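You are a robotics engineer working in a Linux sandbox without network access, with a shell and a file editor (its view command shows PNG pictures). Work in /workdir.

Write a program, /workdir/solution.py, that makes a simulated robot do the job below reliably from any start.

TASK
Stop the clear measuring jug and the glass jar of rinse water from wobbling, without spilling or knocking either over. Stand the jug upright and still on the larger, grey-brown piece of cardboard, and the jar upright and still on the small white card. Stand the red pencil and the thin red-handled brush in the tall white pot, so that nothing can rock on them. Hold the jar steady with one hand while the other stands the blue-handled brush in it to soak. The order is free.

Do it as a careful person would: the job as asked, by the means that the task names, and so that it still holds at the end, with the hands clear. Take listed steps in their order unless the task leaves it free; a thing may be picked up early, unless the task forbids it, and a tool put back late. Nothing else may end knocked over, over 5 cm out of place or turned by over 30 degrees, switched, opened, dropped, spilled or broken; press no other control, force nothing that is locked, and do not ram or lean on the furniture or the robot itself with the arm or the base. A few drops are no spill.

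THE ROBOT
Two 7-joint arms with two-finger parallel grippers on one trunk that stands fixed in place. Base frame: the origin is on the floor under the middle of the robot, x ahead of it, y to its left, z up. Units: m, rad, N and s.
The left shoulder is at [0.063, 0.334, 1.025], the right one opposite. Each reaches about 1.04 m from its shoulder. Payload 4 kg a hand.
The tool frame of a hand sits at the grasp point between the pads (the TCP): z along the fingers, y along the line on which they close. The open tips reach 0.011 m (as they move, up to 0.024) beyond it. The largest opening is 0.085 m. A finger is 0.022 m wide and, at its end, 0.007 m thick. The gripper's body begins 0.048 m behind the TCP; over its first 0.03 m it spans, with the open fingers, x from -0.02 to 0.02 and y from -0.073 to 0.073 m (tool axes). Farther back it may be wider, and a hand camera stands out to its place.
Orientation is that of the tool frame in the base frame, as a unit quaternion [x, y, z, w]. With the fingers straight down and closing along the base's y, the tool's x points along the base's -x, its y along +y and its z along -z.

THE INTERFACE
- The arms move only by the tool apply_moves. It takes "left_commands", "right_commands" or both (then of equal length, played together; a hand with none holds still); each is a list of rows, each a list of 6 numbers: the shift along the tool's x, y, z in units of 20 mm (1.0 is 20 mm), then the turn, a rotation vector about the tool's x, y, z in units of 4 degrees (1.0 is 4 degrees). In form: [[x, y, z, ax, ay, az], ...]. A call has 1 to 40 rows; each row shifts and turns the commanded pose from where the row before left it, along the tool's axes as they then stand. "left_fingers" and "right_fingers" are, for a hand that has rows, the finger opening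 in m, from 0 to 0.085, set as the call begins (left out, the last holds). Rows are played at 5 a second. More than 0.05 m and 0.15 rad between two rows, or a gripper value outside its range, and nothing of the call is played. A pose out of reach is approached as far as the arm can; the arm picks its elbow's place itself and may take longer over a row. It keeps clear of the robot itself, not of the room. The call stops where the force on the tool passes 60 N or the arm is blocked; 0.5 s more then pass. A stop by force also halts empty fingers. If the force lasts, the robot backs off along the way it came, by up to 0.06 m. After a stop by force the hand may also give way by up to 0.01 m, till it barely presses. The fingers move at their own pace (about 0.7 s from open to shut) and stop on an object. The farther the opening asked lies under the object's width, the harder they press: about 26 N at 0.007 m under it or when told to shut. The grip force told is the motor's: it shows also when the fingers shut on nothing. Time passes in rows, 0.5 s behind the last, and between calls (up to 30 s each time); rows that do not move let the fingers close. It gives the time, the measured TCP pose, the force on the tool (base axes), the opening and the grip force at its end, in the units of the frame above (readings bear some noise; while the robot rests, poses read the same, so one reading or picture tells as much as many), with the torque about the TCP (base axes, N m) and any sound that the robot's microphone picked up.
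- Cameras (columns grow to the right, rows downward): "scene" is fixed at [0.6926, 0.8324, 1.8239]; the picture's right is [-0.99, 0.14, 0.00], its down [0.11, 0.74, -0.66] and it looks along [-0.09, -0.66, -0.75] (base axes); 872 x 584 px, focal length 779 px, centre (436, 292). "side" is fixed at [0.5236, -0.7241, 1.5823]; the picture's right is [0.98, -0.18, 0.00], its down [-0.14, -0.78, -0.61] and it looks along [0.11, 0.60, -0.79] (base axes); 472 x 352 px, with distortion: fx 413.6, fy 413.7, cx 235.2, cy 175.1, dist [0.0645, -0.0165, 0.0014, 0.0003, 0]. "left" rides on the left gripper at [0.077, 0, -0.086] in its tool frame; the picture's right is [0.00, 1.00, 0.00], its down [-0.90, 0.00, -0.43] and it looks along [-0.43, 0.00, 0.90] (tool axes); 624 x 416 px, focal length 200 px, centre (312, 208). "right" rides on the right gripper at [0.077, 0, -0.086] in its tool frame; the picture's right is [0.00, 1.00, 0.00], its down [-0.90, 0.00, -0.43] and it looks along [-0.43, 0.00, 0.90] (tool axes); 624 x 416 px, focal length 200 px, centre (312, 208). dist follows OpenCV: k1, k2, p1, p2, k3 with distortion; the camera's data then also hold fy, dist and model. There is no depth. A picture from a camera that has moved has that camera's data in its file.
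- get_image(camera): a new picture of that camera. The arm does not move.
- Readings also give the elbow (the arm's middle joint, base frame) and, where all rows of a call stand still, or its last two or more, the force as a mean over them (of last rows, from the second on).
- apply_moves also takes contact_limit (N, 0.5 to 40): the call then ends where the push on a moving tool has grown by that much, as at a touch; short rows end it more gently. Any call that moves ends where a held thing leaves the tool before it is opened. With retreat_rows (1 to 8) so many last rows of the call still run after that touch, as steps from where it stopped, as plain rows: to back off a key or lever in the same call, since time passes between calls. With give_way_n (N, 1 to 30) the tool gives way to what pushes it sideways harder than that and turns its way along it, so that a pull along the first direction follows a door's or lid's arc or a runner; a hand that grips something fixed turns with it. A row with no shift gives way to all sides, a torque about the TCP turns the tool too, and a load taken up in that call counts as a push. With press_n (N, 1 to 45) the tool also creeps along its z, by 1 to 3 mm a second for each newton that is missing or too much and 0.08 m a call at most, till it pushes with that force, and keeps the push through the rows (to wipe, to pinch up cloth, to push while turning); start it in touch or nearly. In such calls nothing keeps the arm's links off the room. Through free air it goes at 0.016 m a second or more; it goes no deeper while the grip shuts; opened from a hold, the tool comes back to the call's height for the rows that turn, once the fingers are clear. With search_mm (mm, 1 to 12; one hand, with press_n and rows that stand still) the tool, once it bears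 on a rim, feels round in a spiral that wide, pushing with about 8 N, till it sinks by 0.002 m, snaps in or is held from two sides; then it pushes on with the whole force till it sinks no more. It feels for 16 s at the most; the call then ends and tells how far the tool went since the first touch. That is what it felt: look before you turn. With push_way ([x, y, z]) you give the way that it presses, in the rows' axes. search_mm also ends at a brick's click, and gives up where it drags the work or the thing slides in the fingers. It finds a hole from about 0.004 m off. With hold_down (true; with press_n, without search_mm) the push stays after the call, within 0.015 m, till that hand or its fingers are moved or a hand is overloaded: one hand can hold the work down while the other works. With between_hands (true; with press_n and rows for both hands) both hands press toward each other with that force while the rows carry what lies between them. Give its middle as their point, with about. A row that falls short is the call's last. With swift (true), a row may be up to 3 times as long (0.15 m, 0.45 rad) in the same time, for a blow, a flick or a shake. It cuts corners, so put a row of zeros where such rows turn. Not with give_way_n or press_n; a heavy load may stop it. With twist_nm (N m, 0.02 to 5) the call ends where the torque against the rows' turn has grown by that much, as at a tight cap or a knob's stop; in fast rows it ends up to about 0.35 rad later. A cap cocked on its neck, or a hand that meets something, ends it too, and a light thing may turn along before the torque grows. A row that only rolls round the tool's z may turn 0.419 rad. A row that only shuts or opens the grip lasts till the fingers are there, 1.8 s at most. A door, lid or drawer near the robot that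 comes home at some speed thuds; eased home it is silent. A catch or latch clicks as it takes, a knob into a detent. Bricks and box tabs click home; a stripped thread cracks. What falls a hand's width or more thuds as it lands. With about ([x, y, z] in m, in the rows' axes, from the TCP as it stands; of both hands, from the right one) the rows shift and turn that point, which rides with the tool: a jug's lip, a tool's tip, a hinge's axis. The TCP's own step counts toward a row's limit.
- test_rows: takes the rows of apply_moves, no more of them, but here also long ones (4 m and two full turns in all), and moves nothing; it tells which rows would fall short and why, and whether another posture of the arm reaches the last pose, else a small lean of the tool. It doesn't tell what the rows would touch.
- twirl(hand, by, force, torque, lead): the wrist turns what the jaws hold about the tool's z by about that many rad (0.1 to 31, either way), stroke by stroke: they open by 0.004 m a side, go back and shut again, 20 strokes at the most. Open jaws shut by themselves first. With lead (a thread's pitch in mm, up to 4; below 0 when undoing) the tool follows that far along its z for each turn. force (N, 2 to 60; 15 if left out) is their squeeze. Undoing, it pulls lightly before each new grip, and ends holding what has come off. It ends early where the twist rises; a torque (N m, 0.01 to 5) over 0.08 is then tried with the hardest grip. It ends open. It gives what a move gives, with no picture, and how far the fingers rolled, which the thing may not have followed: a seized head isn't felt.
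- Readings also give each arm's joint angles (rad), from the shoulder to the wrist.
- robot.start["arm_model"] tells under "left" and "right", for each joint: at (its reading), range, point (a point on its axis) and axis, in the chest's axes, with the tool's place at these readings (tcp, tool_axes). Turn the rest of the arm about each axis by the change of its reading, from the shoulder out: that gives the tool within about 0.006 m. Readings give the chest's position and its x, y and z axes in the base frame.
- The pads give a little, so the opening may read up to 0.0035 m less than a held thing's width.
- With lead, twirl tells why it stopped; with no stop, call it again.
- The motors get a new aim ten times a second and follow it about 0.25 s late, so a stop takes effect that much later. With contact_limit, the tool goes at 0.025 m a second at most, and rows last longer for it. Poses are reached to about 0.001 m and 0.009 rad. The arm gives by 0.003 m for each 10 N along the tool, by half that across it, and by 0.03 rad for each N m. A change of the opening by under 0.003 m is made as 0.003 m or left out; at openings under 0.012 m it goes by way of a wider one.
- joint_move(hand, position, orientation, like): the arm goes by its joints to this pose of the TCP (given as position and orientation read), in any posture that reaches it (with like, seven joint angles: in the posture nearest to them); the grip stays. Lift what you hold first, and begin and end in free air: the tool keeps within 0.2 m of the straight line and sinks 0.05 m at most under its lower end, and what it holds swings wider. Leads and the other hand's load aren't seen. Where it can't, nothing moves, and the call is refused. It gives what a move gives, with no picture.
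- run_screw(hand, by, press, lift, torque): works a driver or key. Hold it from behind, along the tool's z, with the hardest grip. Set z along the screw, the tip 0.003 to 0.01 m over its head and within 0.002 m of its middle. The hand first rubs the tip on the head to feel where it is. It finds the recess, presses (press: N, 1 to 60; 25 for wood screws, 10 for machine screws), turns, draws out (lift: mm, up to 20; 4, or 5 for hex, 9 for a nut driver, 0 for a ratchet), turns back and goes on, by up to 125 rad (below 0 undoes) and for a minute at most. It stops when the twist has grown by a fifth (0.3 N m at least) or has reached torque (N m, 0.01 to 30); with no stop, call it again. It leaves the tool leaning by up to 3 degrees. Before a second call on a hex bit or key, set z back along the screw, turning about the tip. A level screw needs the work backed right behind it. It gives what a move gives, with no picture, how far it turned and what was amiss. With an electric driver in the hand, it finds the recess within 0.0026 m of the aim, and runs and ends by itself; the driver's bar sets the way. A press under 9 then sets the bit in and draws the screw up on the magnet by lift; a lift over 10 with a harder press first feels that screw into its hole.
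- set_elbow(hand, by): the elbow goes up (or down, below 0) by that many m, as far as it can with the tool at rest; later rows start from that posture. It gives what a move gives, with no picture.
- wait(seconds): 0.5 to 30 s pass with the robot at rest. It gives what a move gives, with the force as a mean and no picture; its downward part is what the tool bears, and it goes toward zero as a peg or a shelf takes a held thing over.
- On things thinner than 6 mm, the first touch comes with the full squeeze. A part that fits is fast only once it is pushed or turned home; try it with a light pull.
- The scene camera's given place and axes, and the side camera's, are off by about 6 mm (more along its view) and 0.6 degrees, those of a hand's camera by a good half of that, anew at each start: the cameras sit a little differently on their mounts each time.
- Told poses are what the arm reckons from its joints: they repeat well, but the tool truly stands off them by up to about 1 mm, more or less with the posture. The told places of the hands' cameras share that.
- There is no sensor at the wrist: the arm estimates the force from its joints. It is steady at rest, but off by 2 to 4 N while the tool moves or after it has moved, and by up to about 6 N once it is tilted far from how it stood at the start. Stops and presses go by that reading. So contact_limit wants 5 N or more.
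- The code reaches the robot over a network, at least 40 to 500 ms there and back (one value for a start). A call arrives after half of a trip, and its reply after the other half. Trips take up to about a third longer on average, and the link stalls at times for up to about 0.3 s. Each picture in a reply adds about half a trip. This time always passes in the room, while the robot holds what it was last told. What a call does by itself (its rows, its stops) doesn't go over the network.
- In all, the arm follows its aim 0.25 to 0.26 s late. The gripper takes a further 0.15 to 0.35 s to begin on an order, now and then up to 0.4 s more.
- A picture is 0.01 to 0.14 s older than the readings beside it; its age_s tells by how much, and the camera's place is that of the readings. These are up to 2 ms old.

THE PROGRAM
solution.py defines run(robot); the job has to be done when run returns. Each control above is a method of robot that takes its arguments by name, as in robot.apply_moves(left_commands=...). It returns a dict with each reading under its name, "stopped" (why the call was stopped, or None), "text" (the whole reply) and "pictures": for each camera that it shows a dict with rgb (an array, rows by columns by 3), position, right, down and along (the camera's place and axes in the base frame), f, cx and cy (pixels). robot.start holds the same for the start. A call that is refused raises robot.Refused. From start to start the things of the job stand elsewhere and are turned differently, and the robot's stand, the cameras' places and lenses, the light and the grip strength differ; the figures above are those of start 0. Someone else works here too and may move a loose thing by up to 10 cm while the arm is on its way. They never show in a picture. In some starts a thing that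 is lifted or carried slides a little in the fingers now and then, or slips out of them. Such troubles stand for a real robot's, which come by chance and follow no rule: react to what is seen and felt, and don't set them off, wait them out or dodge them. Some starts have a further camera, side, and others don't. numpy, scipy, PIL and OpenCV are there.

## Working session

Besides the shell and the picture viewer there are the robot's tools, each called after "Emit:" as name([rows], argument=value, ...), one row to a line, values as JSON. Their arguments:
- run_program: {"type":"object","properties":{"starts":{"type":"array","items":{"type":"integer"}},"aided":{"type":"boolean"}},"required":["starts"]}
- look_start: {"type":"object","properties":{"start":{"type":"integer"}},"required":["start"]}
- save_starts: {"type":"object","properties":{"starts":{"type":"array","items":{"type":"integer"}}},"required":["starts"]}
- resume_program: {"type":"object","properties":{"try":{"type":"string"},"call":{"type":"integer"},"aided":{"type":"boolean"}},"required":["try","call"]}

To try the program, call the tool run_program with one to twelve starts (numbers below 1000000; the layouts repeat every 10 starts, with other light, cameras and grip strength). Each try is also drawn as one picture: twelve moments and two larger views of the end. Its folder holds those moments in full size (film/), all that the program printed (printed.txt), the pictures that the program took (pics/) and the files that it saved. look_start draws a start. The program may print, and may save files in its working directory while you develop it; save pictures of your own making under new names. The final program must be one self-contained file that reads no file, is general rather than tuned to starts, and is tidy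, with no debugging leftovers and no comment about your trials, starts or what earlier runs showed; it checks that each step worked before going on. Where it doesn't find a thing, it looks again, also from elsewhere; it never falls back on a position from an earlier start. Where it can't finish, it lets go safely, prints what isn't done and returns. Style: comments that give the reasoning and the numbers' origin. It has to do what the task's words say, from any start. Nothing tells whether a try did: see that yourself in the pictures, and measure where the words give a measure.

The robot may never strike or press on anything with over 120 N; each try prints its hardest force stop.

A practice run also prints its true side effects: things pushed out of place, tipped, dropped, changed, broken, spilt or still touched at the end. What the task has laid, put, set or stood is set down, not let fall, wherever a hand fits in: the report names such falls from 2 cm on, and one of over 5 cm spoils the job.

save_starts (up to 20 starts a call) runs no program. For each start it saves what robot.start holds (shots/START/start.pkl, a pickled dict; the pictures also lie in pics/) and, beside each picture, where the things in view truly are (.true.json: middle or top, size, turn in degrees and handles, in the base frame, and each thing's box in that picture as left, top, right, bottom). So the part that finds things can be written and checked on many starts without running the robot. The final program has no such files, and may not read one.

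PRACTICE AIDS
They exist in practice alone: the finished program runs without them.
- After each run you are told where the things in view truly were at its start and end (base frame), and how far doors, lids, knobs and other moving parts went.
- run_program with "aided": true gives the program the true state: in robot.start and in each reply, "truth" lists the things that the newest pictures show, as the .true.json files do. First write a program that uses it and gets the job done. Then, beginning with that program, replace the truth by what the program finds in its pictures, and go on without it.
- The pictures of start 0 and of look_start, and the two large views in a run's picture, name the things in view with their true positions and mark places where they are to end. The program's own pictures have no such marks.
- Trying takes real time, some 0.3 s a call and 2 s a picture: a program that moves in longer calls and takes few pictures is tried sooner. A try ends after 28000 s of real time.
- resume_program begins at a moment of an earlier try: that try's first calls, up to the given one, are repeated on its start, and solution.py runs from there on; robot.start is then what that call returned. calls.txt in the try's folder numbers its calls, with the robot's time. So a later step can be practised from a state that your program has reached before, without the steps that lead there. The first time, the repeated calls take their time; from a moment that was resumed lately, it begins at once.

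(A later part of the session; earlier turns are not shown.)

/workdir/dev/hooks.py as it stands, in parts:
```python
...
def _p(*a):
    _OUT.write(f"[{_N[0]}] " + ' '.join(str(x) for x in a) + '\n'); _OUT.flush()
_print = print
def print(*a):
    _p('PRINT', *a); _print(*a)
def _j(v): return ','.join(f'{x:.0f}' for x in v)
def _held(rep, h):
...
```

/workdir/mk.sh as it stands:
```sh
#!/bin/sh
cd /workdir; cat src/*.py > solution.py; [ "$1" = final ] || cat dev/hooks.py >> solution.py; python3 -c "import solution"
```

```bash
cd /workdir && cat src/h_job.py
```

```text
# ---------------------------------------------------------------- the job

# Vessels travel this low: one that slides 2 cm in the fingers still clears the sticks, and
# one that slips out lands upright.
CARRY = 0.03
JAR_GRIP = 0.056        # over the jar's foot: as low as leaves the palm 5 mm clear of the lip
STICK_OPENING = 0.026   # leaves 9 mm on either side of a stick
MOVED = 0.015           # a thing seen farther than this from where it was has been moved

# Where a stick is pinched, from its lower end, best first. The fingers have to stay above the
# pot's rim, or above the camera of the hand that holds the jar.
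PINCHES = {BLUE_BRUSH: (0.205, 0.19, 0.22, 0.175), PENCIL: (0.143, 0.149, 0.137), THIN_BRUSH: (0.143, 0.149, 0.137)}
# What the opening reads on each thing: its width, less up to 3.5 mm that the pads give.
WIDTHS = {JUG: (0.001, 0.009), JAR: (0.052, 0.068), **{stick: (0.0008, 0.012) for stick in HOMES}}


def approach(tool):
    """The direction from which a hand comes to a grasp: between straight above, which leaves
    the things alone, and along the fingers, which keeps them in the camera's view."""
    return unit(UP - tool[:3, 2])


def upright(T, position, turn=0.0):
    """A vessel's pose stood upright at that position and turned about its axis."""
    return frame(position, heading(bearing(T[:, 0]) + turn), UP)


def jug_grips():
    """(cost, tool pose in the jug's frame): a pinch of the wall that fills the pads, away from
    spout and handle."""
    slope, depth = (JUG_RIM - JUG_FOOT) / JUG_HEIGHT, 0.016
    for angle, side, turn in itertools.product(range(60, 136, 15), (1, -1), (90, -90)):
        out = heading(side * angle)
        pinch = out * (JUG_RIM - 0.001 - depth * slope) + UP * (JUG_HEIGHT - depth)
        yield abs(angle - 90) / 300, frame(pinch, heading(side * angle + turn), -UP - slope * out)


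def jar_grips(azimuths, pitches):
    """(cost, tool pose in the jar's frame): round the jar. The first pitch is liked best."""
    for azimuth, pitch in itertools.product(azimuths, pitches):
        yield abs(pitch - pitches[0]) / 200, aimed(UP * JAR_GRIP, azimuth, pitch)


class Job:
    def __init__(self, robot):
        self.room = Room(robot)

    # -- taking and letting go

    def close_in(self, arm, kind, grasp, way, stations):
        """From the first station on, come nearer to a grasp along the way and look again at
        each station. Gives the corrected grasp, or None if the thing has been moved."""
        room = self.room
        grip = np.linalg.inv(room.poses[kind]) @ grasp
        for distance in stations:
            if distance != stations[0] and arm.feel(shifted(grasp, distance * way)):
                raise Setback(f"something is in the way to the {kind.name}")
            if not room.spot(kind, [room.look(arm)]):
                raise Setback(f"the {kind.name} is not where it was")
            planned, grasp = grasp, room.poses[kind] @ grip
            shift, turn = gap(planned, grasp)
            if shift > MOVED or turn > 0.2:
                arm.move(shifted(planned, stations[0] * way))
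                return None
        return grasp

    def reach_for(self, kind, options, opening, stations, arms):
        """Bring a hand to the last station before the best grasp. Gives the arm and the grasp."""
        room = self.room
        for _ in range(4):
            plan = room.reach(f"take the {kind.name}", list(options()), opening, arms, kind)
            room.go(room.other(plan.arm), PARKED)
            grasp = self.close_in(plan.arm, kind, plan.path[1], approach(plan.path[1]), stations)
            if grasp is not None:
                return plan.arm, grasp
        raise Setback(f"the {kind.name} keeps being moved")

    def grip(self, arm, kind):
        if not WIDTHS[kind][0] < arm.fingers(0) < WIDTHS[kind][1]:
            raise Setback(f"the {arm.name} hand has missed the {kind.name}")
        arm.held, arm.hold = kind, np.linalg.inv(arm.pose) @ self.room.poses[kind]
        self.room.forget(kind)

    def holds(self, arm):
        return WIDTHS[arm.held][0] < arm.opening < WIDTHS[arm.held][1]

    def check_grip(self, arm):
        if not self.holds(arm):
            raise Setback(f"the {arm.held.name} has slipped out")

    def leave(self, arm):
        """Note what the hand had as resting on the table below it."""
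        kind, T = arm.held, arm.pose @ arm.hold
        height = self.room.table + (kind.thickness / 2 if kind in HOMES else 0)
        self.room.put(kind, np.array([*T[:2, 3], height, bearing(T[:, 0]) * (kind is not JAR), 0, 0]))
        arm.held = None

    def set_down(self, arm, opening):
        """Lower what the hand holds until it touches the table, let go and draw back."""
        height = transform(arm.pose @ arm.hold, arm.held.body)[:, 2].min() - self.room.table
        if not arm.feel(shifted(arm.pose, -UP * (height + 0.025)), 0.008):
            raise Setback(f"the {arm.held.name} has not touched down")
        self.leave(arm)
        self.withdraw(arm, opening)

    def withdraw(self, arm, opening):
        arm.fingers(opening)
        arm.move(shifted(arm.pose, 0.12 * approach(arm.pose)))
        arm.fingers(OPEN)

    # -- the jug and the jar

    def on_base(self, vessel):
        """Upright, with its middle within 1 cm of the card's long axis and 2 cm of its middle."""
        room, base = self.room, BASES[vessel]
        if vessel not in room.places or base not in room.places:
            return False
        along, across = np.abs(np.linalg.inv(room.poses[base]) @ room.poses[vessel][:, 3])[:2]
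        return along < 0.02 and across < 0.01 and np.hypot(*room.places[vessel][4:]) < 3.5

    def move_vessel(self, vessel):
        room, base = self.room, BASES[vessel]
        # At the last station the fingertips are about 1 cm above the rim.
        opening, stations = (0.04, (0.11, 0.045)) if vessel is JUG else (OPEN, (0.14, 0.06))
        for stick in HOMES:
            if stick in room.places and cKDTree(room.points(stick)).query(room.middle(base))[0] < vessel.foot + 0.008:
                self.lay_down(self.pick(stick, dict.fromkeys(room.arms, 0)))
                room.park()

        def options():
            start = room.poses[vessel]
            for cost, grip in jug_grips() if vessel is JUG else jar_grips(range(0, 360, 10), (60, 75, 45, 35, 25)):
                for turn in range(-45, 46, 15):
                    here, there = start @ grip, upright(start, room.middle(base), turn) @ grip
                    above, beyond = (shifted(T, stations[0] * approach(T)) for T in (here, there))
                    yield Option(cost + abs(turn) / 300, [above, here, above, beyond, there])

        arm, grasp = self.reach_for(vessel, options, opening, stations, dict.fromkeys(room.arms, 0))
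        if opening < OPEN:
            arm.fingers(opening)
        if arm.feel(grasp):
            raise Setback(f"the hand has met the {vessel.name} too early")
        self.grip(arm, vessel)
        start, first_hold = arm.pose @ arm.hold, arm.hold
        self.bring(arm, upright(start, np.r_[start[:2, 3], room.table + CARRY]), first_hold, 0.02)
        for _ in range(3):
            goal = room.middle(base)
            for T in self.carrying_way(arm, goal, opening):
                view = self.bring(arm, T, first_hold, 0.06)
            # If the vessel hides the card, that has not been moved far.
            if not room.spot(base, [view]) or np.linalg.norm(room.middle(base) - goal) < MOVED:
                break
        self.set_down(arm, opening)
        self.confirm(vessel, arm)

    def bring(self, arm, T, first_hold, speed):
        """Bring the held vessel to a pose, and make up for it if it is seen to slide on the way.
        Changes under 6 mm and 6 degrees are within the camera's error. Gives the last view."""
        for _ in range(3):
            arm.move(T @ np.linalg.inv(arm.hold), speed)
            self.check_grip(arm)
            view = self.room.look(arm)
            hold, score = arm.held.in_hand(view.unmasked(), arm.pose, arm.hold)
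            shift, turn = gap(*(H @ pose(arm.held.body.mean(axis=0)) for H in (hold, arm.hold)))
            if score < 0.7 * arm.held.sure or (shift < 0.006 and turn < 0.1):
                return view
            arm.hold, speed = hold, 0.02
            if abs(hold[2, 3] - first_hold[2, 3]) > 0.022:
                break
        raise Setback(f"the {arm.held.name} slides through the fingers")

    def carrying_way(self, arm, goal, opening):
        """Poses of the held vessel, at most 0.15 m apart, that take it low over the table to above
        the goal: round whatever stands between, and over it only if there is no other way."""
        start, grip = arm.pose @ arm.hold, np.linalg.inv(arm.hold)
        here, load, options = start[:3, 3], load_points(arm.held, arm.hold), []
        across = heading(bearing(goal - here) + 90)
        for turn, aside, share, height in itertools.product(
                range(-45, 46, 15), np.arange(-4, 5) * 0.03, (0.2, 0.5, 0.8), (CARRY, 0.13)):
            via = here + share * (goal - here) + aside * across
            stops = (here, CARRY, 0), (here, height, 0), (via, height, share), (goal, height, 1), (goal, CARRY, 1), (goal, 0, 1)
            path = [upright(start, np.r_[point[:2], self.room.table + z], part * turn) @ grip for point, z, part in stops]
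            path.append(shifted(path[-1], 0.12 * approach(path[-1])))
            options.append(Option(abs(turn) / 300 + abs(aside) + 3 * (height > CARRY), path, load))
        path = [T @ arm.hold for T in self.room.plan(f"carry the {arm.held.name}", options, opening, {arm: 0}, stay=True).path]
        legs = [(a, b, int(np.ceil(gap(a, b)[0] / 0.15))) for a, b in zip(path, path[1:5])]
        return [blend(a, b, step / count) for a, b, count in legs for step in range(1, count + 1)]

    # -- the sticks

    def pick(self, stick, arms):
        """Pinch a lying stick from straight above and lift it. Gives the arm. The camera is to
        be on the side of the upper end; any other pinch is a makeshift to get it into the open."""
        room, hover = self.room, 0.065
        pinches = [(0.1 * rank, along, 1) for rank, along in enumerate(PINCHES[stick])]
        pinches += [(2 + 5 * abs(along - stick.length / 2), along, side)
                    for along in np.arange(0.03, stick.length - 0.025, 0.015) for side in (1, -1)]

        def options():
            T = room.poses[stick]
            for cost, along, side in pinches:
                point = np.r_[(T[:3, 3] + along * T[:3, 0])[:2], room.table + finger_reach(STICK_OPENING)]
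                grasp = frame(point, side * T[:3, 0], -UP)
                yield Option(cost, [shifted(grasp, hover * UP), grasp])

        arm, grasp = self.reach_for(stick, options, STICK_OPENING, (hover,), arms)
        arm.fingers(STICK_OPENING)
        # The table's height is seen to 2 mm, but a stick needs it to 1 mm: the tips feel for it.
        if (arm.feel(shifted(grasp, 0.011 * UP)) or not arm.feel(shifted(grasp, -0.012 * UP), 0.006)
                or arm.pose[2, 3] > grasp[2, 3] + 0.006):
            raise Setback(f"the fingers have not found the table beside the {stick.name}")
        arm.move(shifted(arm.pose, 0.001 * UP))
        self.grip(arm, stick)
        arm.hold = frame(arm.hold[:3, 3] * (1, 0, 1), arm.hold[:3, 0] * (1, 0, 0), UP)   # the pads centre and align it
        arm.move(shifted(arm.pose, hover * UP), 0.04)
        self.check_grip(arm)
        return arm

    def lay_down(self, arm):
        """Lay the stick in the hand on an open spot of the table."""
        room, stick = self.room, arm.held
        things = np.vstack([room.points(kind) for kind in room.poses])[:, :2]
        taken, between = cKDTree(np.vstack([things, room.clutter[:, :2]])), Delaunay(things)
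        grip, load, options = np.linalg.inv(arm.hold), load_points(stick, arm.hold), []
        spots = plane(room.table + stick.thickness / 2, 0.03).reshape(-1, 3)
        for point, yaw in itertools.product(spots, range(0, 360, 30)):
            T = frame(point, heading(yaw), -UP)
            line = transform(T, stick.body)[:, :2]
            free = taken.query(line)[0]
            # What lies between things that stand on the table is table too.
            if free.min() > 0.02 and (between.find_simplex(line) >= 0).all():
                cost = 20 * max(0, 0.1 - free[-8:].min()) + 10 * max(0, 0.05 - free.min())
                cost += np.dot(gap(arm.pose, T @ grip), (1, 0.1))
                options.append(Option(cost, [shifted(T @ grip, 0.07 * UP), T @ grip], load))
        plan = room.reach(f"lay the {stick.name} down", options, STICK_OPENING, {arm: 0})
        arm.move(shifted(plan.path[1], 0.02 * UP))
        self.set_down(arm, STICK_OPENING)

    def insertions(self, stick, hold, leans, toward=None):
        """Options to stand a held stick in its vessel, leaning towards that bearing, or else away
        from the hand, about as it will rest. Its end comes over the mouth, through it and to the
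        floor; the hand draws back. Going in beside the middle passes a stick that stands there."""
        centre, mouth = self.room.poses[HOMES[stick]][:3, 3], MOUTHS[HOMES[stick]]
        grip, load, options = np.linalg.inv(hold), load_points(stick, hold), []
        for azimuth, lean, aside in itertools.product(range(0, 360, 15), leans, (0, -0.011, 0.011)):
            way = heading(azimuth if toward is None else toward)
            axis = unit(UP + np.tan(np.radians(lean)) * way)
            T = frame(centre + aside * np.cross(UP, way), axis, np.cross(heading(azimuth + 90), axis))
            foot = UP * mouth.floor - way * np.tan(np.radians(lean)) * (mouth.height - mouth.floor) / 2
            path = [shifted(T, by) @ grip for by in (UP * mouth.height + 0.04 * axis, UP * mouth.height - 0.015 * axis, foot)]
            options.append(Option(abs(lean - leans[0]) / 100 + 5 * abs(aside), path + [backed(path[-1], 0.06)], load))
        return options

    def plan_insertion(self, arm, stick, hold):
        """Plans for the arm with the stick and, at the jar, for the arm that steadies it; None if
        there is no room. That hand comes in low, best from the side of its own shoulder, and the
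        brush leans away from it."""
        room, helper, pairs = self.room, self.room.other(arm), []
        if HOMES[stick] is POT:
            plan = room.space(arm).choose(self.insertions(stick, hold, (8, 0, 14)), STICK_OPENING)
            return plan and (plan, None)
        jar, round_jar = room.poses[JAR], room.space(helper, JAR)
        for off in range(-75, 76, 15):
            azimuth = bearing(jar[:3, 3] - helper.points[1]) + off
            steady = round_jar.choose([Option(cost + abs(off) / 200, [backed(jar @ grip, 0.11), jar @ grip])
                                       for cost, grip in jar_grips([azimuth], (25, 33, 41, 50))], OPEN)
            if steady:
                gripping = helper.solve(steady.path[1][None], steady.posture[None], 30)[0][0]
                plan = room.space(arm, None, [steady.posture, gripping]).choose(
                    self.insertions(stick, hold, (22, 15), azimuth), STICK_OPENING)
                pairs += [(plan._replace(cost=plan.cost + steady.cost), steady)] if plan else []
        return min(pairs, key=lambda pair: pair[0].cost, default=None)

    def insert(self, arm):
        """Stand the held stick in its vessel. Tells whether it could; if not, the stick is still
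        in the hand, above the vessel, and more is known for the next try."""
        room, helper, stick, vessel = self.room, self.room.other(arm), arm.held, HOMES[arm.held]
        room.go(helper, PARKED)
        plans = self.plan_insertion(arm, stick, arm.hold)
        if not plans:
            raise Setback(f"there is no room to stand the {stick.name} in the {vessel.name}")
        plan, steady = plans
        centre = room.poses[vessel][:3, 3]
        way = [shifted(T @ arm.hold, -centre) for T in plan.path[:3]]   # of the stick, from the vessel's foot
        room.travel(arm, plan.posture)

        # The other camera sees both the vessel and, square to the pads, how the stick has slid.
        view = room.look_at(helper, centre + UP * (MOUTHS[vessel].height + 0.06), (35, 50),
                            lambda way: 1 - abs(way @ arm.pose[:3, 1]))
        self.check_grip(arm)
        hold, score = stick.in_hand(view, arm.pose, arm.hold)
        if score < 0.35 or not room.spot(vessel, [view]):
            raise Setback(f"the {stick.name} and the {vessel.name} are not both seen")
        arm.hold = hold
        shift, turn = gap(shifted(way[2], room.poses[vessel][:3, 3]) @ np.linalg.inv(hold), plan.path[2])
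        if shift > MOVED or turn > 0.12:
            return False
        if not steady:
            return self.lower(arm, way)

        room.travel(helper, steady.posture)
        grasp = shifted(steady.path[1], room.poses[JAR][:3, 3] - centre)
        grasp = self.close_in(helper, JAR, grasp, -grasp[:3, 2], (0.11, 0.065))
        if grasp is None:
            return False
        try:
            if helper.feel(grasp) or not WIDTHS[JAR][0] < helper.fingers(0) < WIDTHS[JAR][1]:
                raise Setback(f"the {helper.name} hand has missed the jar")
            return self.lower(arm, way)
        finally:
            helper.fingers(OPEN)
            helper.move(backed(helper.pose, 0.11))

    def lower(self, arm, way):
        """Lower the stick to the vessel's floor and let go. If it meets something on the way, it
        is drawn out again. Tells whether it went in."""
        room, stick = self.room, arm.held
        above, inside, down = (shifted(T, room.poses[HOMES[stick]][:3, 3]) @ np.linalg.inv(arm.hold) for T in way)
        arm.move(above)
        if arm.feel(inside) or arm.feel(shifted(down, 0.02 * UP)):
            arm.move(above, 0.04)
            return False
        arm.feel(shifted(down, -0.005 * UP), 0.008)
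        room.poses[stick], arm.held = arm.pose @ arm.hold, None
        arm.fingers(STICK_OPENING)
        arm.move(backed(arm.pose, 0.06), 0.05)
        return True

    def stand(self, stick):
        room, vessel = self.room, HOMES[stick]
        usual_hold = pose([-PINCHES[stick][0], 0, 0.021])   # at the tips, which shut 24 mm beyond the TCP
        plans = {arm: self.plan_insertion(arm, stick, usual_hold) for arm in room.arms}
        if not any(plans.values()):
            raise Setback(f"there is no room to stand the {stick.name} in the {vessel.name}")
        arms = {arm: pair[0].cost if pair else 10 for arm, pair in plans.items()}
        arm = self.pick(stick, arms)
        if not plans[arm] or arm.hold[0, 0] < 0 or -arm.hold[0, 3] < min(PINCHES[stick]) - 0.003:
            self.lay_down(arm)
            room.park()
            arm = self.pick(stick, arms)
        if not any(self.insert(arm) for _ in range(4)):
            raise Setback(f"the {stick.name} does not go into the {vessel.name}")
        arm.fingers(OPEN)
        self.confirm(vessel)

    # -- the whole

    def confirm(self, vessel, arm=None):
        """See that a vessel stands where it should, with the sticks that were put into it."""
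        room = self.room
        sticks = [stick for stick, home in HOMES.items() if home is vessel and room.is_home(stick)]

        def in_order(views):
            return (room.spot(vessel, views) and all([room.spot_at_home(stick, views) for stick in sticks])
                    and (vessel not in BASES or (room.spot(BASES[vessel], views) and self.on_base(vessel))))

        if not room.inspect(vessel, in_order, arm):
            raise Setback(f"the {vessel.name} is not seen as it was left")

    def done(self, kind):
        return self.on_base(kind) if kind in BASES else self.room.is_home(kind)

    def ready(self, kind):
        """Whether the thing and its goal have been found, and no vessel is to come off it first."""
        first = {PENCIL: JUG, THIN_BRUSH: JAR, BLUE_BRUSH: JAR}.get(kind)
        return kind in self.room.places and GOALS[kind] in self.room.places and (first is None or self.done(first))

    def free_hand(self, arm):
        """After a setback: put down safely what the hand holds, and get it clear."""
        if arm.held and not self.holds(arm):
            self.leave(arm)
        if arm.held in HOMES:
            self.lay_down(arm)
        elif arm.held:
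            self.set_down(arm, min(OPEN, arm.opening + 0.03))
        elif arm.pose[2, 3] < self.room.table + 0.18:
            with contextlib.suppress(Setback):
                self.withdraw(arm, min(OPEN, max(STICK_OPENING, arm.opening + 0.02)))
        arm.fingers(OPEN)
        self.room.go(arm, PARKED)

    def free_hands(self):
        """Each hand gets a second try, as the other may have been in its way."""
        arms = sorted(self.room.arms, key=lambda arm: arm.held is not None)
        for arm in arms + arms:
            try:
                if arm.held or gap(arm.pose, station_pose(arm, PARKED))[0] > 0.01:
                    self.free_hand(arm)
            except Setback as setback:
                print(f"While freeing the {arm.name} hand: {setback}.")

    def work(self):
        """Do what is left, the step that has failed least first, and then look it all over.
        After any setback everything is looked for afresh."""
        room, failures = self.room, dict.fromkeys(GOALS, 0)
        for _ in range(10):
            kind = None
            try:
                room.survey()
                while todo := [k for k in GOALS if self.ready(k) and not self.done(k) and failures[k] < 5]:
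                    kind = min(todo, key=failures.get)
                    (self.move_vessel if kind in BASES else self.stand)(kind)
                    room.park()
                kind = None
                if all(map(self.done, GOALS)):
                    for vessel in (JUG, POT):
                        self.confirm(vessel)
                    room.park()
                    return
            except Setback as setback:
                print(f"Setback: {setback}.")
                if kind:
                    failures[kind] += 1
                self.free_hands()


def run(robot):
    job = Job(robot)
    job.work()
    for kind, goal in GOALS.items():
        if not job.done(kind):
            print(f"Not done: the {kind.name} is not seen standing {'on' if kind in BASES else 'in'} the {goal.name}.")
```

```bash
cd /workdir && python3 - <<'E'
s=open('dev/hooks.py').read()
s=s.replace("""def print(*a):
    _p('PRINT', *a); _print(*a)
""","""_SB = [0]; _MAXSB = 3
def print(*a):
    _p('PRINT', *a); _print(*a)
    if str(a[0]).startswith('Setback'):
        _SB[0] += 1
        if _SB[0] >= _MAXSB: raise RuntimeError('dev abort')
""")
open('dev/hooks.py','w').write(s)
E
./mk.sh && cat lg.sh
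```

```text
#!/bin/sh
# lg.sh run from to : compact log
awk -v a=$2 -v b=$3 '{n=$1; gsub(/[^0-9]/,"",n); if ($1 ~ /^\[/ && n+0>=a && n+0<=b) print}' /workdir/runs/$1/dev.txt | grep -v '] search' | sed 's/; the commanded pose now lies on the row.s line, as far along as the tool got//; s/stopped in row [0-9]* ([a-z]* hand): //; s/, /,/g; s/,0.0,0.0\]/]/' | cut -c1-${4:-150}
```

Emit:
run_program(starts=[0,3,8,9], aided=true)

```text
start 0: the program ran to its end; ended at 475 s after 185 calls; force stops 0; side effects: none; picture: runs/009_start0/film.png
truly, at the start (base frame, m): measuring jug middle [0.539, -0.015, 0.829], turned -90.0 degrees; cardboard test panel middle [0.509, 0.177, 0.751], turned -164.0 degrees; rinse jar middle [0.725, -0.18, 0.792], turned -90.0 degrees; white name card middle [0.822, -0.031, 0.751], turned 148.0 degrees; pencil middle [0.55, 0.0, 0.754], turned -90.0 degrees; brush pot middle [0.546, -0.443, 0.812], turned 65.0 degrees; round paint brush middle [0.69, -0.184, 0.753], turned -90.0 degrees; flat paint brush middle [0.678, 0.214, 0.754], turned -81.0 degrees
truly, at the end (base frame, m): measuring jug middle [0.509, 0.157, 0.825], turned -92.0 degrees; cardboard test panel middle [0.509, 0.177, 0.751], turned -164.0 degrees; rinse jar middle [0.825, -0.034, 0.794], turned -91.0 degrees; white name card middle [0.822, -0.031, 0.751], turned 148.0 degrees; pencil middle [0.545, -0.457, 0.839], turned -93.0 degrees; brush pot middle [0.546, -0.443, 0.812], turned 65.0 degrees; round paint brush middle [0.536, -0.425, 0.848], turned 107.0 degrees; flat paint brush middle [0.82, 0.003, 0.864], turned -89.0 degrees
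truly, parts that move: gun turret turns from 0 (shut) to 70 (open) degrees: -0 at the start, -0 to -0 on the way, -0 at the end; dryer switch slides from 0 (shut) to 22 (open) mm: -0 at the start, -0 to -0 on the way, -0 at the end; glue gun trigger slides from 0 (shut) to 11 (open) mm: -0 at the start, -0 to -0 on the way, -0 at the end; hot glue stick in the gun slides from 0 (shut) to 46 (open) mm: 0 at the start, 0 to 0 on the way, 0 at the end

start 3: the program ran to its end; ended at 438 s after 166 calls; force stops 0; side effects: none; picture: runs/009_start3/film.png
truly, at the start (base frame, m): measuring jug middle [0.539, 0.035, 0.829], turned -90.0 degrees; cardboard test panel middle [0.528, 0.265, 0.751], turned 23.0 degrees; rinse jar middle [0.725, -0.13, 0.792], turned -90.0 degrees; white name card middle [0.953, 0.044, 0.751], turned -6.0 degrees; pencil middle [0.55, 0.05, 0.754], turned -90.0 degrees; brush pot middle [0.502, -0.258, 0.812], turned -68.0 degrees; round paint brush middle [0.69, -0.134, 0.753], turned -90.0 degrees; flat paint brush middle [0.71, 0.236, 0.754], turned 83.0 degrees
truly, at the end (base frame, m): measuring jug middle [0.526, 0.254, 0.825], turned -90.0 degrees; cardboard test panel middle [0.528, 0.265, 0.751], turned 23.0 degrees; rinse jar middle [0.954, 0.044, 0.794], turned -90.0 degrees; white name card middle [0.953, 0.044, 0.751], turned -6.0 degrees; pencil middle [0.499, -0.27, 0.838], turned -110.0 degrees; brush pot middle [0.502, -0.258, 0.812], turned -68.0 degrees; round paint brush middle [0.486, -0.268, 0.848], turned -146.0 degrees; flat paint brush middle [0.991, 0.053, 0.864], turned -164.0 degrees
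truly, parts that move: gun turret turns from 0 (shut) to 70 (open) degrees: -0 at the start, -0 to -0 on the way, -0 at the end; dryer switch slides from 0 (shut) to 22 (open) mm: -0 at the start, -0 to -0 on the way, -0 at the end; glue gun trigger slides from 0 (shut) to 11 (open) mm: -0 at the start, -0 to -0 on the way, -0 at the end; glue gun switch slides from 0 (shut) to 12 (open) mm: 0 at the start, 0 to 0 on the way, 0 at the end; top desk drawer slides from 0 (shut) to 360 (open) mm: 0 at the start, 0 to 0 on the way, 0 at the end

start 8: the program ran to its end; ended at 636 s after 237 calls; force stops 0; side effects: brush round is still touched; picture: runs/009_start8/film.png
truly, at the start (base frame, m): measuring jug middle [0.489, -0.015, 0.829], turned -90.0 degrees; cardboard test panel middle [0.419, 0.207, 0.751], turned 76.0 degrees; rinse jar middle [0.675, -0.18, 0.792], turned -90.0 degrees; white name card middle [0.845, -0.044, 0.751], turned 129.0 degrees; pencil middle [0.5, 0.0, 0.754], turned -90.0 degrees; brush pot middle [0.41, -0.37, 0.812], turned 34.0 degrees; round paint brush middle [0.64, -0.184, 0.753], turned -90.0 degrees; flat paint brush middle [0.636, 0.117, 0.754], turned 103.0 degrees; red flag middle [0.784, 0.312, 0.938], turned -96.0 degrees
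truly, at the end (base frame, m): measuring jug middle [0.431, 0.198, 0.825], turned -45.0 degrees; cardboard test panel middle [0.419, 0.207, 0.751], turned 76.0 degrees; rinse jar middle [0.845, -0.045, 0.794], turned -90.0 degrees; white name card middle [0.845, -0.044, 0.751], turned 129.0 degrees; pencil middle [0.401, -0.384, 0.84], turned -130.0 degrees; brush pot middle [0.41, -0.37, 0.812], turned 34.0 degrees; round paint brush middle [0.394, -0.398, 1.008], turned -119.0 degrees; flat paint brush middle [0.841, -0.007, 0.863], turned -82.0 degrees; dryer switch middle [0.765, -0.416, 0.8], slid to -0.0 (shut 0.0, open 0.022)
truly, parts that move: gun turret turns from 0 (shut) to 70 (open) degrees: -0 at the start, -0 to -0 on the way, -0 at the end; dryer switch slides from 0 (shut) to 22 (open) mm: -0 at the start, -0 to -0 on the way, -0 at the end; glue gun switch slides from 0 (shut) to 12 (open) mm: 0 at the start, 0 to 0 on the way, 0 at the end; glue gun trigger slides from 0 (shut) to 11 (open) mm: -0 at the start, -0 to -0 on the way, -0 at the end; hot glue stick in the gun slides from 0 (shut) to 46 (open) mm: 0 at the start, 0 to 0 on the way, 0 at the end; top desk drawer slides from 0 (shut) to 360 (open) mm: 0 at the start, 0 to 0 on the way, 0 at the end
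Setback: there is no room to look.
Setback: there is no room to look.
Setback: there is no room to look.
ignore)
  File "solution.py", line 922, in plan
    raise Setback(f"there is no room to {what}")
<run_path>.Setback: there is no room to look

During handling of the above exception, another exception occurred:

Traceback (most recent call last):
  File "solution.py", line 1565, in run
    try: _run(_Rob(robot))
         ~~~~^^^^^^^^^^^^^
  File "solution.py", line 1476, in run
    job.work()
    ~~~~~~~~^^
  File "solution.py", line 1468, in work
    print(f"Setback: {setback}.")
    ~~~~~^^^^^^^^^^^^^^^^^^^^^^^^
  File "solution.py", line 1497, in print
    if _SB[0] >= _MAXSB: raise RuntimeError('dev abort')
                         ^^^^^^^^^^^^^^^^^^^^^^^^^^^^^^^
RuntimeError: dev abort

start 9: the program ran to its end; ended at 523 s after 192 calls; force stops 0; side effects: none; picture: runs/009_start9/film.png
truly, at the start (base frame, m): measuring jug middle [0.439, -0.015, 0.829], turned -90.0 degrees; cardboard test panel middle [0.4, 0.25, 0.751], turned 98.0 degrees; rinse jar middle [0.625, -0.18, 0.792], turned -90.0 degrees; white name card middle [0.804, -0.058, 0.751], turned -86.0 degrees; pencil middle [0.45, 0.0, 0.754], turned -90.0 degrees; brush pot middle [0.532, -0.265, 0.812], turned -99.0 degrees; round paint brush middle [0.59, -0.184, 0.753], turned -90.0 degrees; flat paint brush middle [0.626, 0.033, 0.754], turned 16.0 degrees; red flag middle [0.734, 0.312, 0.938], turned -96.0 degrees; empty shot glass middle [0.69, -0.125, 0.775], turned -90.0 degrees
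truly, at the end (base frame, m): measuring jug middle [0.4, 0.236, 0.825], turned -89.0 degrees; cardboard test panel middle [0.4, 0.25, 0.751], turned 98.0 degrees; rinse jar middle [0.806, -0.056, 0.794], turned -60.0 degrees; white name card middle [0.804, -0.058, 0.751], turned -86.0 degrees; pencil middle [0.539, -0.254, 0.839], turned 72.0 degrees; brush pot middle [0.532, -0.265, 0.812], turned -99.0 degrees; round paint brush middle [0.533, -0.246, 0.848], turned 90.0 degrees; flat paint brush middle [0.809, -0.095, 0.866], turned 97.0 degrees
truly, parts that move: gun turret turns from 0 (shut) to 70 (open) degrees: -0 at the start, -0 to -0 on the way, -0 at the end; dryer switch slides from 0 (shut) to 22 (open) mm: -0 at the start, -0 to -0 on the way, -0 at the end; glue gun trigger slides from 0 (shut) to 11 (open) mm: -0 at the start, -0 to -0 on the way, -0 at the end; glue gun switch slides from 0 (shut) to 12 (open) mm: 0 at the start, 0 to 0 on the way, 0 at the end
```

```bash
cd /workdir && grep -n "PRINT" runs/009_start8/dev.txt; ./lg.sh 009_start8 75 160
```

```text
140:[77] PRINT Setback: there is no room to look.
370:[192] PRINT Setback: there is no room to look.
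445:[237] PRINT Setback: there is no room to look.
446:[237] PRINT ignore)
[75] apply r t=198  640,-230,840 F -0,-0,0 w 0.0053  HELD [-46,0,22] 0 0.815
[75] choose right 216 0.3s (1.13,'az',-120,'pitch',14,[1.0,1.1,1.3,1.5,0.2,1.6,-1.8])
[76] joint r t=201  455,-395,1100 F 2,-1,3 w 0.0053 q 9,8,11,13,2,17,-16  HELD [-46,0,21] 60 0.968
[77] joint r t=203  398,-389,1059 F -0,-2,5 w 0.0053 q 10,11,13,15,2,16,-18  HELD [-46,1,22] 76 0.917
[77] choose left 48 0.0s None
[77] PRINT Setback: there is no room to look.
[77] choose right 420 0.2s (0.73,'az',-90,'pitch',90,[0.5,0.9,0.4,1.2,-0.3,1.1,-1.7])
[78] joint r t=206  399,-389,1119 F 1,-3,2 w 0.0053 q 10,10,13,15,3,17,-17  HELD [-46,-1,22] 76 0.977
[79] joint r t=209  610,-124,844 F -2,-1,-0 w 0.0053 q 5,9,4,13,-3,11,-17  HELD [-46,0,22] 0 0.819
[80] apply r t=211  609,-124,794 F -2,-2,1 w 0.0053  HELD [-47,-1,22] 0 0.769
[81] apply r t=215 lim 610,-123,775 F -2,-1,2 w 0.0053 TOUCH HELD [-46,0,22] 0 0.75
[82] apply r t=217  610,-123,775 F -2,-0,1 w 0.026 
[83] apply r t=219  611,-123,895 F -2,-1,-1 w 0.026 
[84] apply r t=222  611,-123,895 F -2,-1,-1 w 0.0853 
[85] apply r t=224  611,-123,895 F -2,-0,-1 w 0.0853 
[86] joint r t=227  595,-317,1002 F 0,1,1 w 0.0853 q 2,5,4,13,-2,13,-9 
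[87] joint r t=231  500,-473,1083 F -1,-0,1 w 0.0853 q -1,3,4,15,-2,13,-0 
[88] joint r t=234  360,-560,1140 F 0,-2,0 w 0.0853 q -4,-0,4,16,-2,14,8 
[89] joint l t=236  382,432,1120 F -1,2,2 w 0.0853 q -2,-1,2,18,-1,13,4 
[90] view 25 left
[91] joint l t=240  462,162,1060 F 0,0,2 w 0.0853 q 4,2,-1,16,1,12,-5 
[92] view 26 left
[93] joint l t=243  722,162,1060 F -2,1,1 w 0.0853 q 3,6,1,10,1,11,-3 
[94] view 27 left
[95] joint l t=245  641,413,1060 F -1,0,-1 w 0.0853 q -2,5,0,12,-1,12,2 
[96] view 28 left
[97] joint l t=248  359,560,1140 F -1,1,-0 w 0.0853 q -4,-0,4,16,-2,14,8 
[98] joint r t=250  382,-432,1120 F -2,-1,-1 w 0.0853 q -2,-1,2,18,-1,13,4 
[99] view 29 right
[100] joint r t=254  461,-162,1060 F 0,-3,1 w 0.0853 q 4,2,-1,16,1,12,-5 
[101] view 30 right
[102] joint r t=257  722,-162,1061 F -1,-1,-0 w 0.0853 q 3,6,1,10,1,11,-3 
[103] view 31 right
[104] joint r t=260  642,-413,1061 F 0,2,1 w 0.0853 q -2,5,0,12,-1,12,2 
[105] view 32 right
[106] joint r t=263  360,-560,1140 F -2,-2,0 w 0.0853 q -4,0,4,16,-2,14,8 
[106] spot jug True [0.423,0.209,0.751,135.424,-1.0,-0.25] err [1.1,0.6] tilt 0
[106] spot jar True [0.847,-0.044,0.751,0.0] err [1.4,1.5] tilt 0
[106] spot pot True [0.411,-0.369,0.751,0.0] err [1.3,1.0] tilt 0
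[106] spot cardboard True [0.421,0.208,0.751,77.0] err [1.6,0.6] tilt 0
[106] spot white card True [0.847,-0.043,0.751,129.625] err [1.5,0.5] tilt 0
[106] spot blue brush True [0.609,0.237,0.755,283.25] err [1.8,-2.7,0.7] tilt 0
[106] spot thin brush True [0.611,0.019,0.754,-90.0] err [0.8,1.6,0.7] tilt 0
[106] spot pencil True [0.503,0.085,0.754,270.125] err [0.8,-0.9,0.4] tilt 0
[106] choose left 216 0.3s (0.74,'az',-120,'pitch',0,[0.4,1.3,-1.1,0.9,-0.7,1.0,1.8])
[106] choose right 216 0.4s (1.08,'az',-120,'pitch',14,[1.0,1.1,1.3,1.5,0.2,1.6,-1.8])
[106] choose left 19 0.0s (0.09,'az',-90,'pitch',90,[0.6,0.9,-0.3,1.2,0.3,1.1,0.7])
[106] choose right 19 0.1s (0.16,'az',-90,'pitch',90,[0.8,0.7,0.4,1.5,-0.3,0.9,-1.8])
[107] joint l t=287  502,-58,839 F 1,1,2 w 0.0853 q 6,9,-3,12,3,11,7 
[108] view 33 left
[108] spot pencil True [0.503,0.087,0.754,269.625] err [0.4,0.9,0.4] tilt 0
[109] apply l t=290  503,-58,839 F 1,1,2 w 0.0265 
[110] apply l t=293 lim 502,-56,785 F -1,3,1 w 0.0265 
[111] apply l t=297 lim 502,-56,774 F -2,3,2 w 0.0265 TOUCH
[112] apply l t=298  502,-56,775 F -1,2,2 w 0.0265 
[113] apply l t=300  502,-56,775 F -1,2,1 w 0.0076 
[114] apply l t=302  502,-56,840 F -2,1,2 w 0.0076  HELD [-56,0,21] 0 0.815
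[114] choose left 216 0.3s (0.72,'az',-120,'pitch',0,[0.4,1.3,-1.1,0.9,-0.7,1.0,1.8])
[115] joint l t=307  647,-175,1186 F -0,1,1 w 0.0071 q 1,12,-10,7,-7,11,15  HELD [-56,0,21] 92 1.044
[116] joint l t=309  421,-352,1058 F 0,2,1 w 0.0071 q 4,13,-11,9,-7,10,18  HELD [-56,0,21] 90 0.916
[116] choose right 48 0.0s (0.31,'az',-60,'pitch',50,[0.7,0.1,-0.3,1.9,0.6,1.5,-2.2])
[117] joint r t=313  339,-442,1155 F 0,-2,-0 w 0.0853 q 0,-1,2,17,3,15,-3 
[118] joint r t=318  335,-386,1228 F 0,-2,-0 w 0.0853 q 5,-2,-0,17,7,17,-15 
[119] joint r t=320  334,-236,1078 F 0,-5,3 w 0.0853 q 7,1,-3,19,6,15,-22 
[120] view 34 right
[120] best_pose pencil [34] 0.56 [0.02,0.03,1.0] z 0.892 err [-1.1,2.8,-24.8] tilt 90
[120] spot pot True [0.41,-0.369,0.751,0.0] err [0.3,0.5] tilt 0
[121] joint r t=323  289,-279,1130 F 0,-2,1 w 0.0853 q 6,0,-3,18,5,18,-18 
[122] joint r t=327  317,-332,1107 F -1,-1,-1 w 0.0853 q 3,0,0,17,3,16,-9 
[123] joint r t=330  357,-417,1109 F -3,1,2 w 0.0853 q 0,0,3,17,0,15,-0 
[124] joint r t=333  360,-561,1140 F -1,1,-0 w 0.0853 q -2,-0,6,16,-2,14,8 
[124] choose left 216 0.3s (0.65,'az',-120,'pitch',2,[0.4,1.4,-1.2,0.9,-0.4,0.9,1.7])
[125] joint l t=335  420,-356,1082 F 0,2,0 w 0.0071 q 4,14,-12,8,-4,10,17  HELD [-56,0,21] 88 0.94
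[125] choose right 48 0.0s (0.3,'az',-60,'pitch',50,[0.7,0.1,-0.3,1.9,0.6,1.5,-2.2])
[126] joint r t=340  280,-314,1096 F 0,-1,1 w 0.0853 q 0,2,1,17,-1,18,-3 
[127] joint r t=343  287,-305,1071 F -2,-2,1 w 0.0853 q 4,1,-1,18,3,17,-13 
[128] joint r t=346  334,-236,1078 F -2,-2,1 w 0.0853 q 7,1,-3,19,6,15,-22 
[129] view 35 right
[129] best_pose pencil [35] 0.62 [0.0,-0.0,1.0] z 0.917 err [-0.1,4.5,-23.1] tilt 88
[129] spot pot True [0.41,-0.37,0.751,0.0] err [0.0,0.3] tilt 0
[130] apply l t=348  420,-356,1081 F 1,1,2 w 0.0067  HELD [-56,0,22] 88 0.939
[131] apply l t=351 lim 420,-357,1027 F 0,1,2 w 0.0067  HELD [-56,0,22] 88 0.884
[132] apply l t=355 lim 420,-358,941 F 0,-0,2 w 0.0067  HELD [-56,1,21] 88 0.798
[133] apply l t=359 lim 420,-356,917 F -1,1,1 w 0.0067  HELD [-56,0,22] 88 0.774
[134] apply l t=361  420,-356,918 F -0,1,1 w 0.026 
[135] apply l t=363  451,-305,919 F -1,1,1 w 0.026 
[136] apply l t=366  450,-305,919 F -1,1,1 w 0.0853 
[137] joint r t=369  348,-323,1070 F -2,0,0 w 0.0853 q 4,1,-0,18,4,15,-12 
[138] joint r t=373  369,-419,1088 F -1,3,2 w 0.0853 q 0,0,2,17,1,14,-2 
[139] joint r t=377  360,-560,1140 F -0,0,1 w 0.0853 q -3,-0,5,16,-2,14,8 
[140] joint l t=380  589,104,934 F -1,0,1 w 0.0853 q -1,8,-4,12,-3,12,14 
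[141] joint l t=383  360,560,1140 F -2,1,2 w 0.0853 q -5,0,4,16,-2,14,8 
[141] choose right 48 0.1s (0.08,'az',0,'pitch',70,[-0.6,-0.4,-0.2,2.2,-0.2,1.0,0.5])
[142] joint r t=386  315,-370,1037 F -0,-2,0 w 0.0853 q -5,-4,-2,22,-2,10,5 
[143] view 36 right
[143] spot pot True [0.411,-0.368,0.751,0.0] err [1.0,1.5] tilt 0
[143] best_pose pencil [36] 0.72 [-0.07,-0.09,0.99] z 0.757 err [-8.6,26.5,2.1] tilt 81
[144] joint r t=389  360,-560,1140 F -2,-0,1 w 0.0853 q -5,0,3,16,-2,14,8 
[144] choose right 4 0.0s None
[144] choose right 4 0.0s None
[144] choose right 4 0.0s (0.43,'az',-25,'pitch',25,[1.1,1.3,0.8,1.1,0.6,0.7,-1.9])
[144] choose left 144 0.1s (1.37,'az',-53,'pitch',12,[-0.0,1.3,-0.9,0.6,-0.4,0.6,1.2])
[144] choose right 4 0.0s (0.35,'az',-10,'pitch',33,[1.2,1.2,1.0,1.4,-0.4,0.2,-0.8])
[144] choose left 144 0.2s (1.04,'az',-35,'pitch',18,[0.0,1.2,-0.8,0.7,-0.1,0.3,0.7])
[144] choose right 4 0.0s (0.26,'az',5,'pitch',33,[0.8,0.9,0.5,1.7,-0.5,-0.3,-0.1])
[144] choose left 144 0.2s (1.12,'az',-20,'pitch',18,[0.2,1.0,-0.4,0.9,0.1,0.0,0.1])
[144] choose right 4 0.0s (0.22,'az',20,'pitch',41,[0.3,0.8,-0.0,1.6,-0.0,-0.1,0.0])
[144] choose left 144 0.2s (1.18,'az',-29,'pitch',10,[-0.2,1.3,-1.2,0.9,0.2,0.2,0.7])
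[144] choose right 4 0.0s (0.29,'az',35,'pitch',50,[0.0,0.9,-0.4,1.3,0.1,0.3,0.4])
[144] choose left 144 0.2s (1.28,'az',-26,'pitch',4,[-0.3,1.4,-1.4,1.0,0.4,0.1,0.6])
[144] choose right 4 0.0s (0.38,'az',50,'pitch',50,[-0.1,1.0,-0.6,1.1,0.0,0.6,0.8])
[144] choose left 144 0.2s (1.26,'az',-11,'pitch',4,[-0.3,1.3,-1.3,1.3,-0.1,-0.5,1.0])
[144] choose right 4 0.0s (0.44,'az',65,'pitch',41,[-0.3,1.2,-0.8,0.9,-0.1,0.8,1.3])
[144] choose left 144 0.2s (1.0,'az',-30,'pitch',-5,[-0.2,1.1,-0.7,1.3,1.0,-0.7,-0.4])
[144] choose right 4 0.0s None
[144] choose right 4 0.0s None
[144] choose left 4 0.0s None
[144] choose left 4 0.0s None
[144] choose left 4 0.0s (0.9,'az',-71,'pitch',41,[0.0,1.2,-0.3,0.7,-0.6,0.9,1.4])
[144] choose right 144 0.2s (1.01,'az',46,'pitch',-10,[-0.5,1.5,-1.3,1.0,-0.8,0.7,1.9])
[144] choose left 4 0.0s (0.33,'az',-56,'pitch',33,[-0.3,1.3,-1.0,1.2,0.3,0.2,0.9])
[144] choose right 144 0.2s (0.99,'az',45,'pitch',-7,[-0.4,1.4,-1.2,0.9,-0.8,0.7,1.8])
[144] choose left 4 0.0s (0.23,'az',-41,'pitch',25,[-0.3,1.3,-1.0,1.6,-0.1,-0.4,1.2])
[144] choose right 144 0.2s (1.08,'az',-11,'pitch',17,[0.8,0.9,0.8,1.2,-0.5,-0.0,-0.4])
[144] choose left 4 0.0s (0.17,'az',-26,'pitch',25,[0.4,1.0,-0.1,1.7,-0.0,-0.7,0.1])
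[144] choose right 144 0.2s (1.18,'az',-7,'pitch',20,[0.7,0.9,0.8,1.2,-0.3,0.1,-0.5])
[144] choose left 4 0.0s (0.26,'az',-11,'pitch',33,[0.8,1.0,0.4,1.5,-0.6,-0.2,0.1])
[144] choose right 144 0.2s (1.1,'az',19,'pitch',17,[-0.1,1.0,-0.7,1.1,0.2,-0.0,0.1])
[144] choose left 4 0.0s (0.35,'az',4,'pitch',33,[1.2,1.2,1.0,1.3,-0.3,0.2,-0.8])
[144] choose right 144 0.2s (1.09,'az',34,'pitch',17,[-0.2,1.2,-1.0,0.8,-0.1,0.3,0.8])
[144] choose left 4 0.0s (0.85,'az',19,'pitch',41,[1.1,1.3,1.0,0.8,-0.2,0.9,-1.1])
[144] choose right 144 0.1s (1.91,'az',49,'pitch',17,[0.0,1.3,-0.5,0.2,-0.7,1.0,1.0])
[144] choose left 4 0.0s None
[144] choose left 4 0.0s None
[144] choose left 32 0.1s (0.09,'az',-77,'pitch',90,[0.4,1.0,-0.2,0.8,0.2,1.3,0.8])
[144] choose right 32 0.0s (0.33,'az',-77,'pitch',90,[0.6,1.2,0.2,0.5,-0.2,1.5,-1.8])
[145] joint l t=396  656,37,839 F -2,1,1 w 0.0853 q 4,10,-2,8,2,13,8 
[146] view 37 left
[146] spot blue brush True [0.607,0.239,0.755,283.75] err [0.6,-1.3,0.7] tilt 0
[147] apply l t=399  656,38,839 F -2,0,1 w 0.026 
[148] apply l t=402 lim 656,41,785 F -1,2,0 w 0.026 
[149] apply l t=406 lim 656,39,774 F -1,1,0 w 0.026 TOUCH
[150] apply l t=407  655,40,775 F -1,1,-0 w 0.026 
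[151] apply l t=410  655,40,775 F -1,1,0 w 0.0057 
[152] apply l t=412  656,39,840 F -0,2,-0 w 0.0057  HELD [-80,0,22] 0 0.813
[152] choose right 4 0.0s None
[152] choose right 4 0.0s None
[152] choose right 4 0.0s None
[152] choose right 4 0.0s None
[152] choose right 4 0.0s None
[152] choose right 4 0.0s (1.73,'az',20,'pitch',50,[0.3,0.8,-0.0,1.4,0.0,0.3,-0.0])
[152] choose left 144 0.2s (1.28,'az',-29,'pitch',10,[-0.2,1.3,-1.2,0.9,0.2,0.1,0.7])
[152] choose right 4 0.0s (1.05,'az',35,'pitch',50,[0.0,0.9,-0.4,1.3,0.1,0.3,0.4])
[152] choose left 144 0.2s (1.26,'az',-26,'pitch',4,[-0.3,1.4,-1.4,1.0,0.4,0.1,0.6])
[152] choose right 4 0.0s (0.38,'az',50,'pitch',50,[-0.1,1.0,-0.6,1.1,0.0,0.6,0.8])
[152] choose left 144 0.2s (1.25,'az',-11,'pitch',4,[-0.3,1.3,-1.3,1.3,-0.1,-0.5,1.0])
[152] choose right 4 0.0s (0.44,'az',65,'pitch',41,[-0.3,1.2,-0.8,0.9,-0.1,0.8,1.3])
[152] choose left 144 0.2s (0.99,'az',-30,'pitch',-5,[-0.2,1.1,-0.7,1.3,1.0,-0.7,-0.4])
[152] choose right 4 0.0s None
[152] choose right 4 0.0s None
[153] joint l t=417  774,-83,1171 F 0,-1,1 w 0.0057 q -1,10,-13,10,9,6,1  HELD [-80,0,21] 62 0.977
[154] joint l t=420  858,-36,1121 F -0,-1,1 w 0.0057 q -1,10,-10,11,9,-0,-2  HELD [-80,0,21] 79 0.914
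[155] joint l t=422  860,29,1071 F 0,1,1 w 0.0057 q -2,11,-7,13,10,-7,-4  HELD [-80,0,21] 95 0.872
[155] choose right 48 0.0s (0.1,'az',45,'pitch',50,[-0.2,0.7,-0.6,1.3,-0.1,0.7,0.7])
[156] joint r t=426  739,-152,1039 F -2,-3,1 w 0.0853 q -2,7,-6,13,-1,7,7 
[157] view 38 right
[157] best_pose blue brush [38] 0.54 [0.11,0.24,0.97] z 0.877 err [0.5,1.9,3.9] tilt 95
[157] spot jar True [0.848,-0.043,0.751,0.0] err [1.6,2.2] tilt 0
[158] joint r t=429  812,-119,878 F -1,0,0 w 0.0853 q -3,12,-8,9,-1,8,13 
[159] view 39 right
[159] spot jar True [0.848,-0.042,0.751,0.0] err [1.6,3.5] tilt 0
[160] apply r t=432 lim 828,-86,850 F -2,-1,1 w 0.0853 
```

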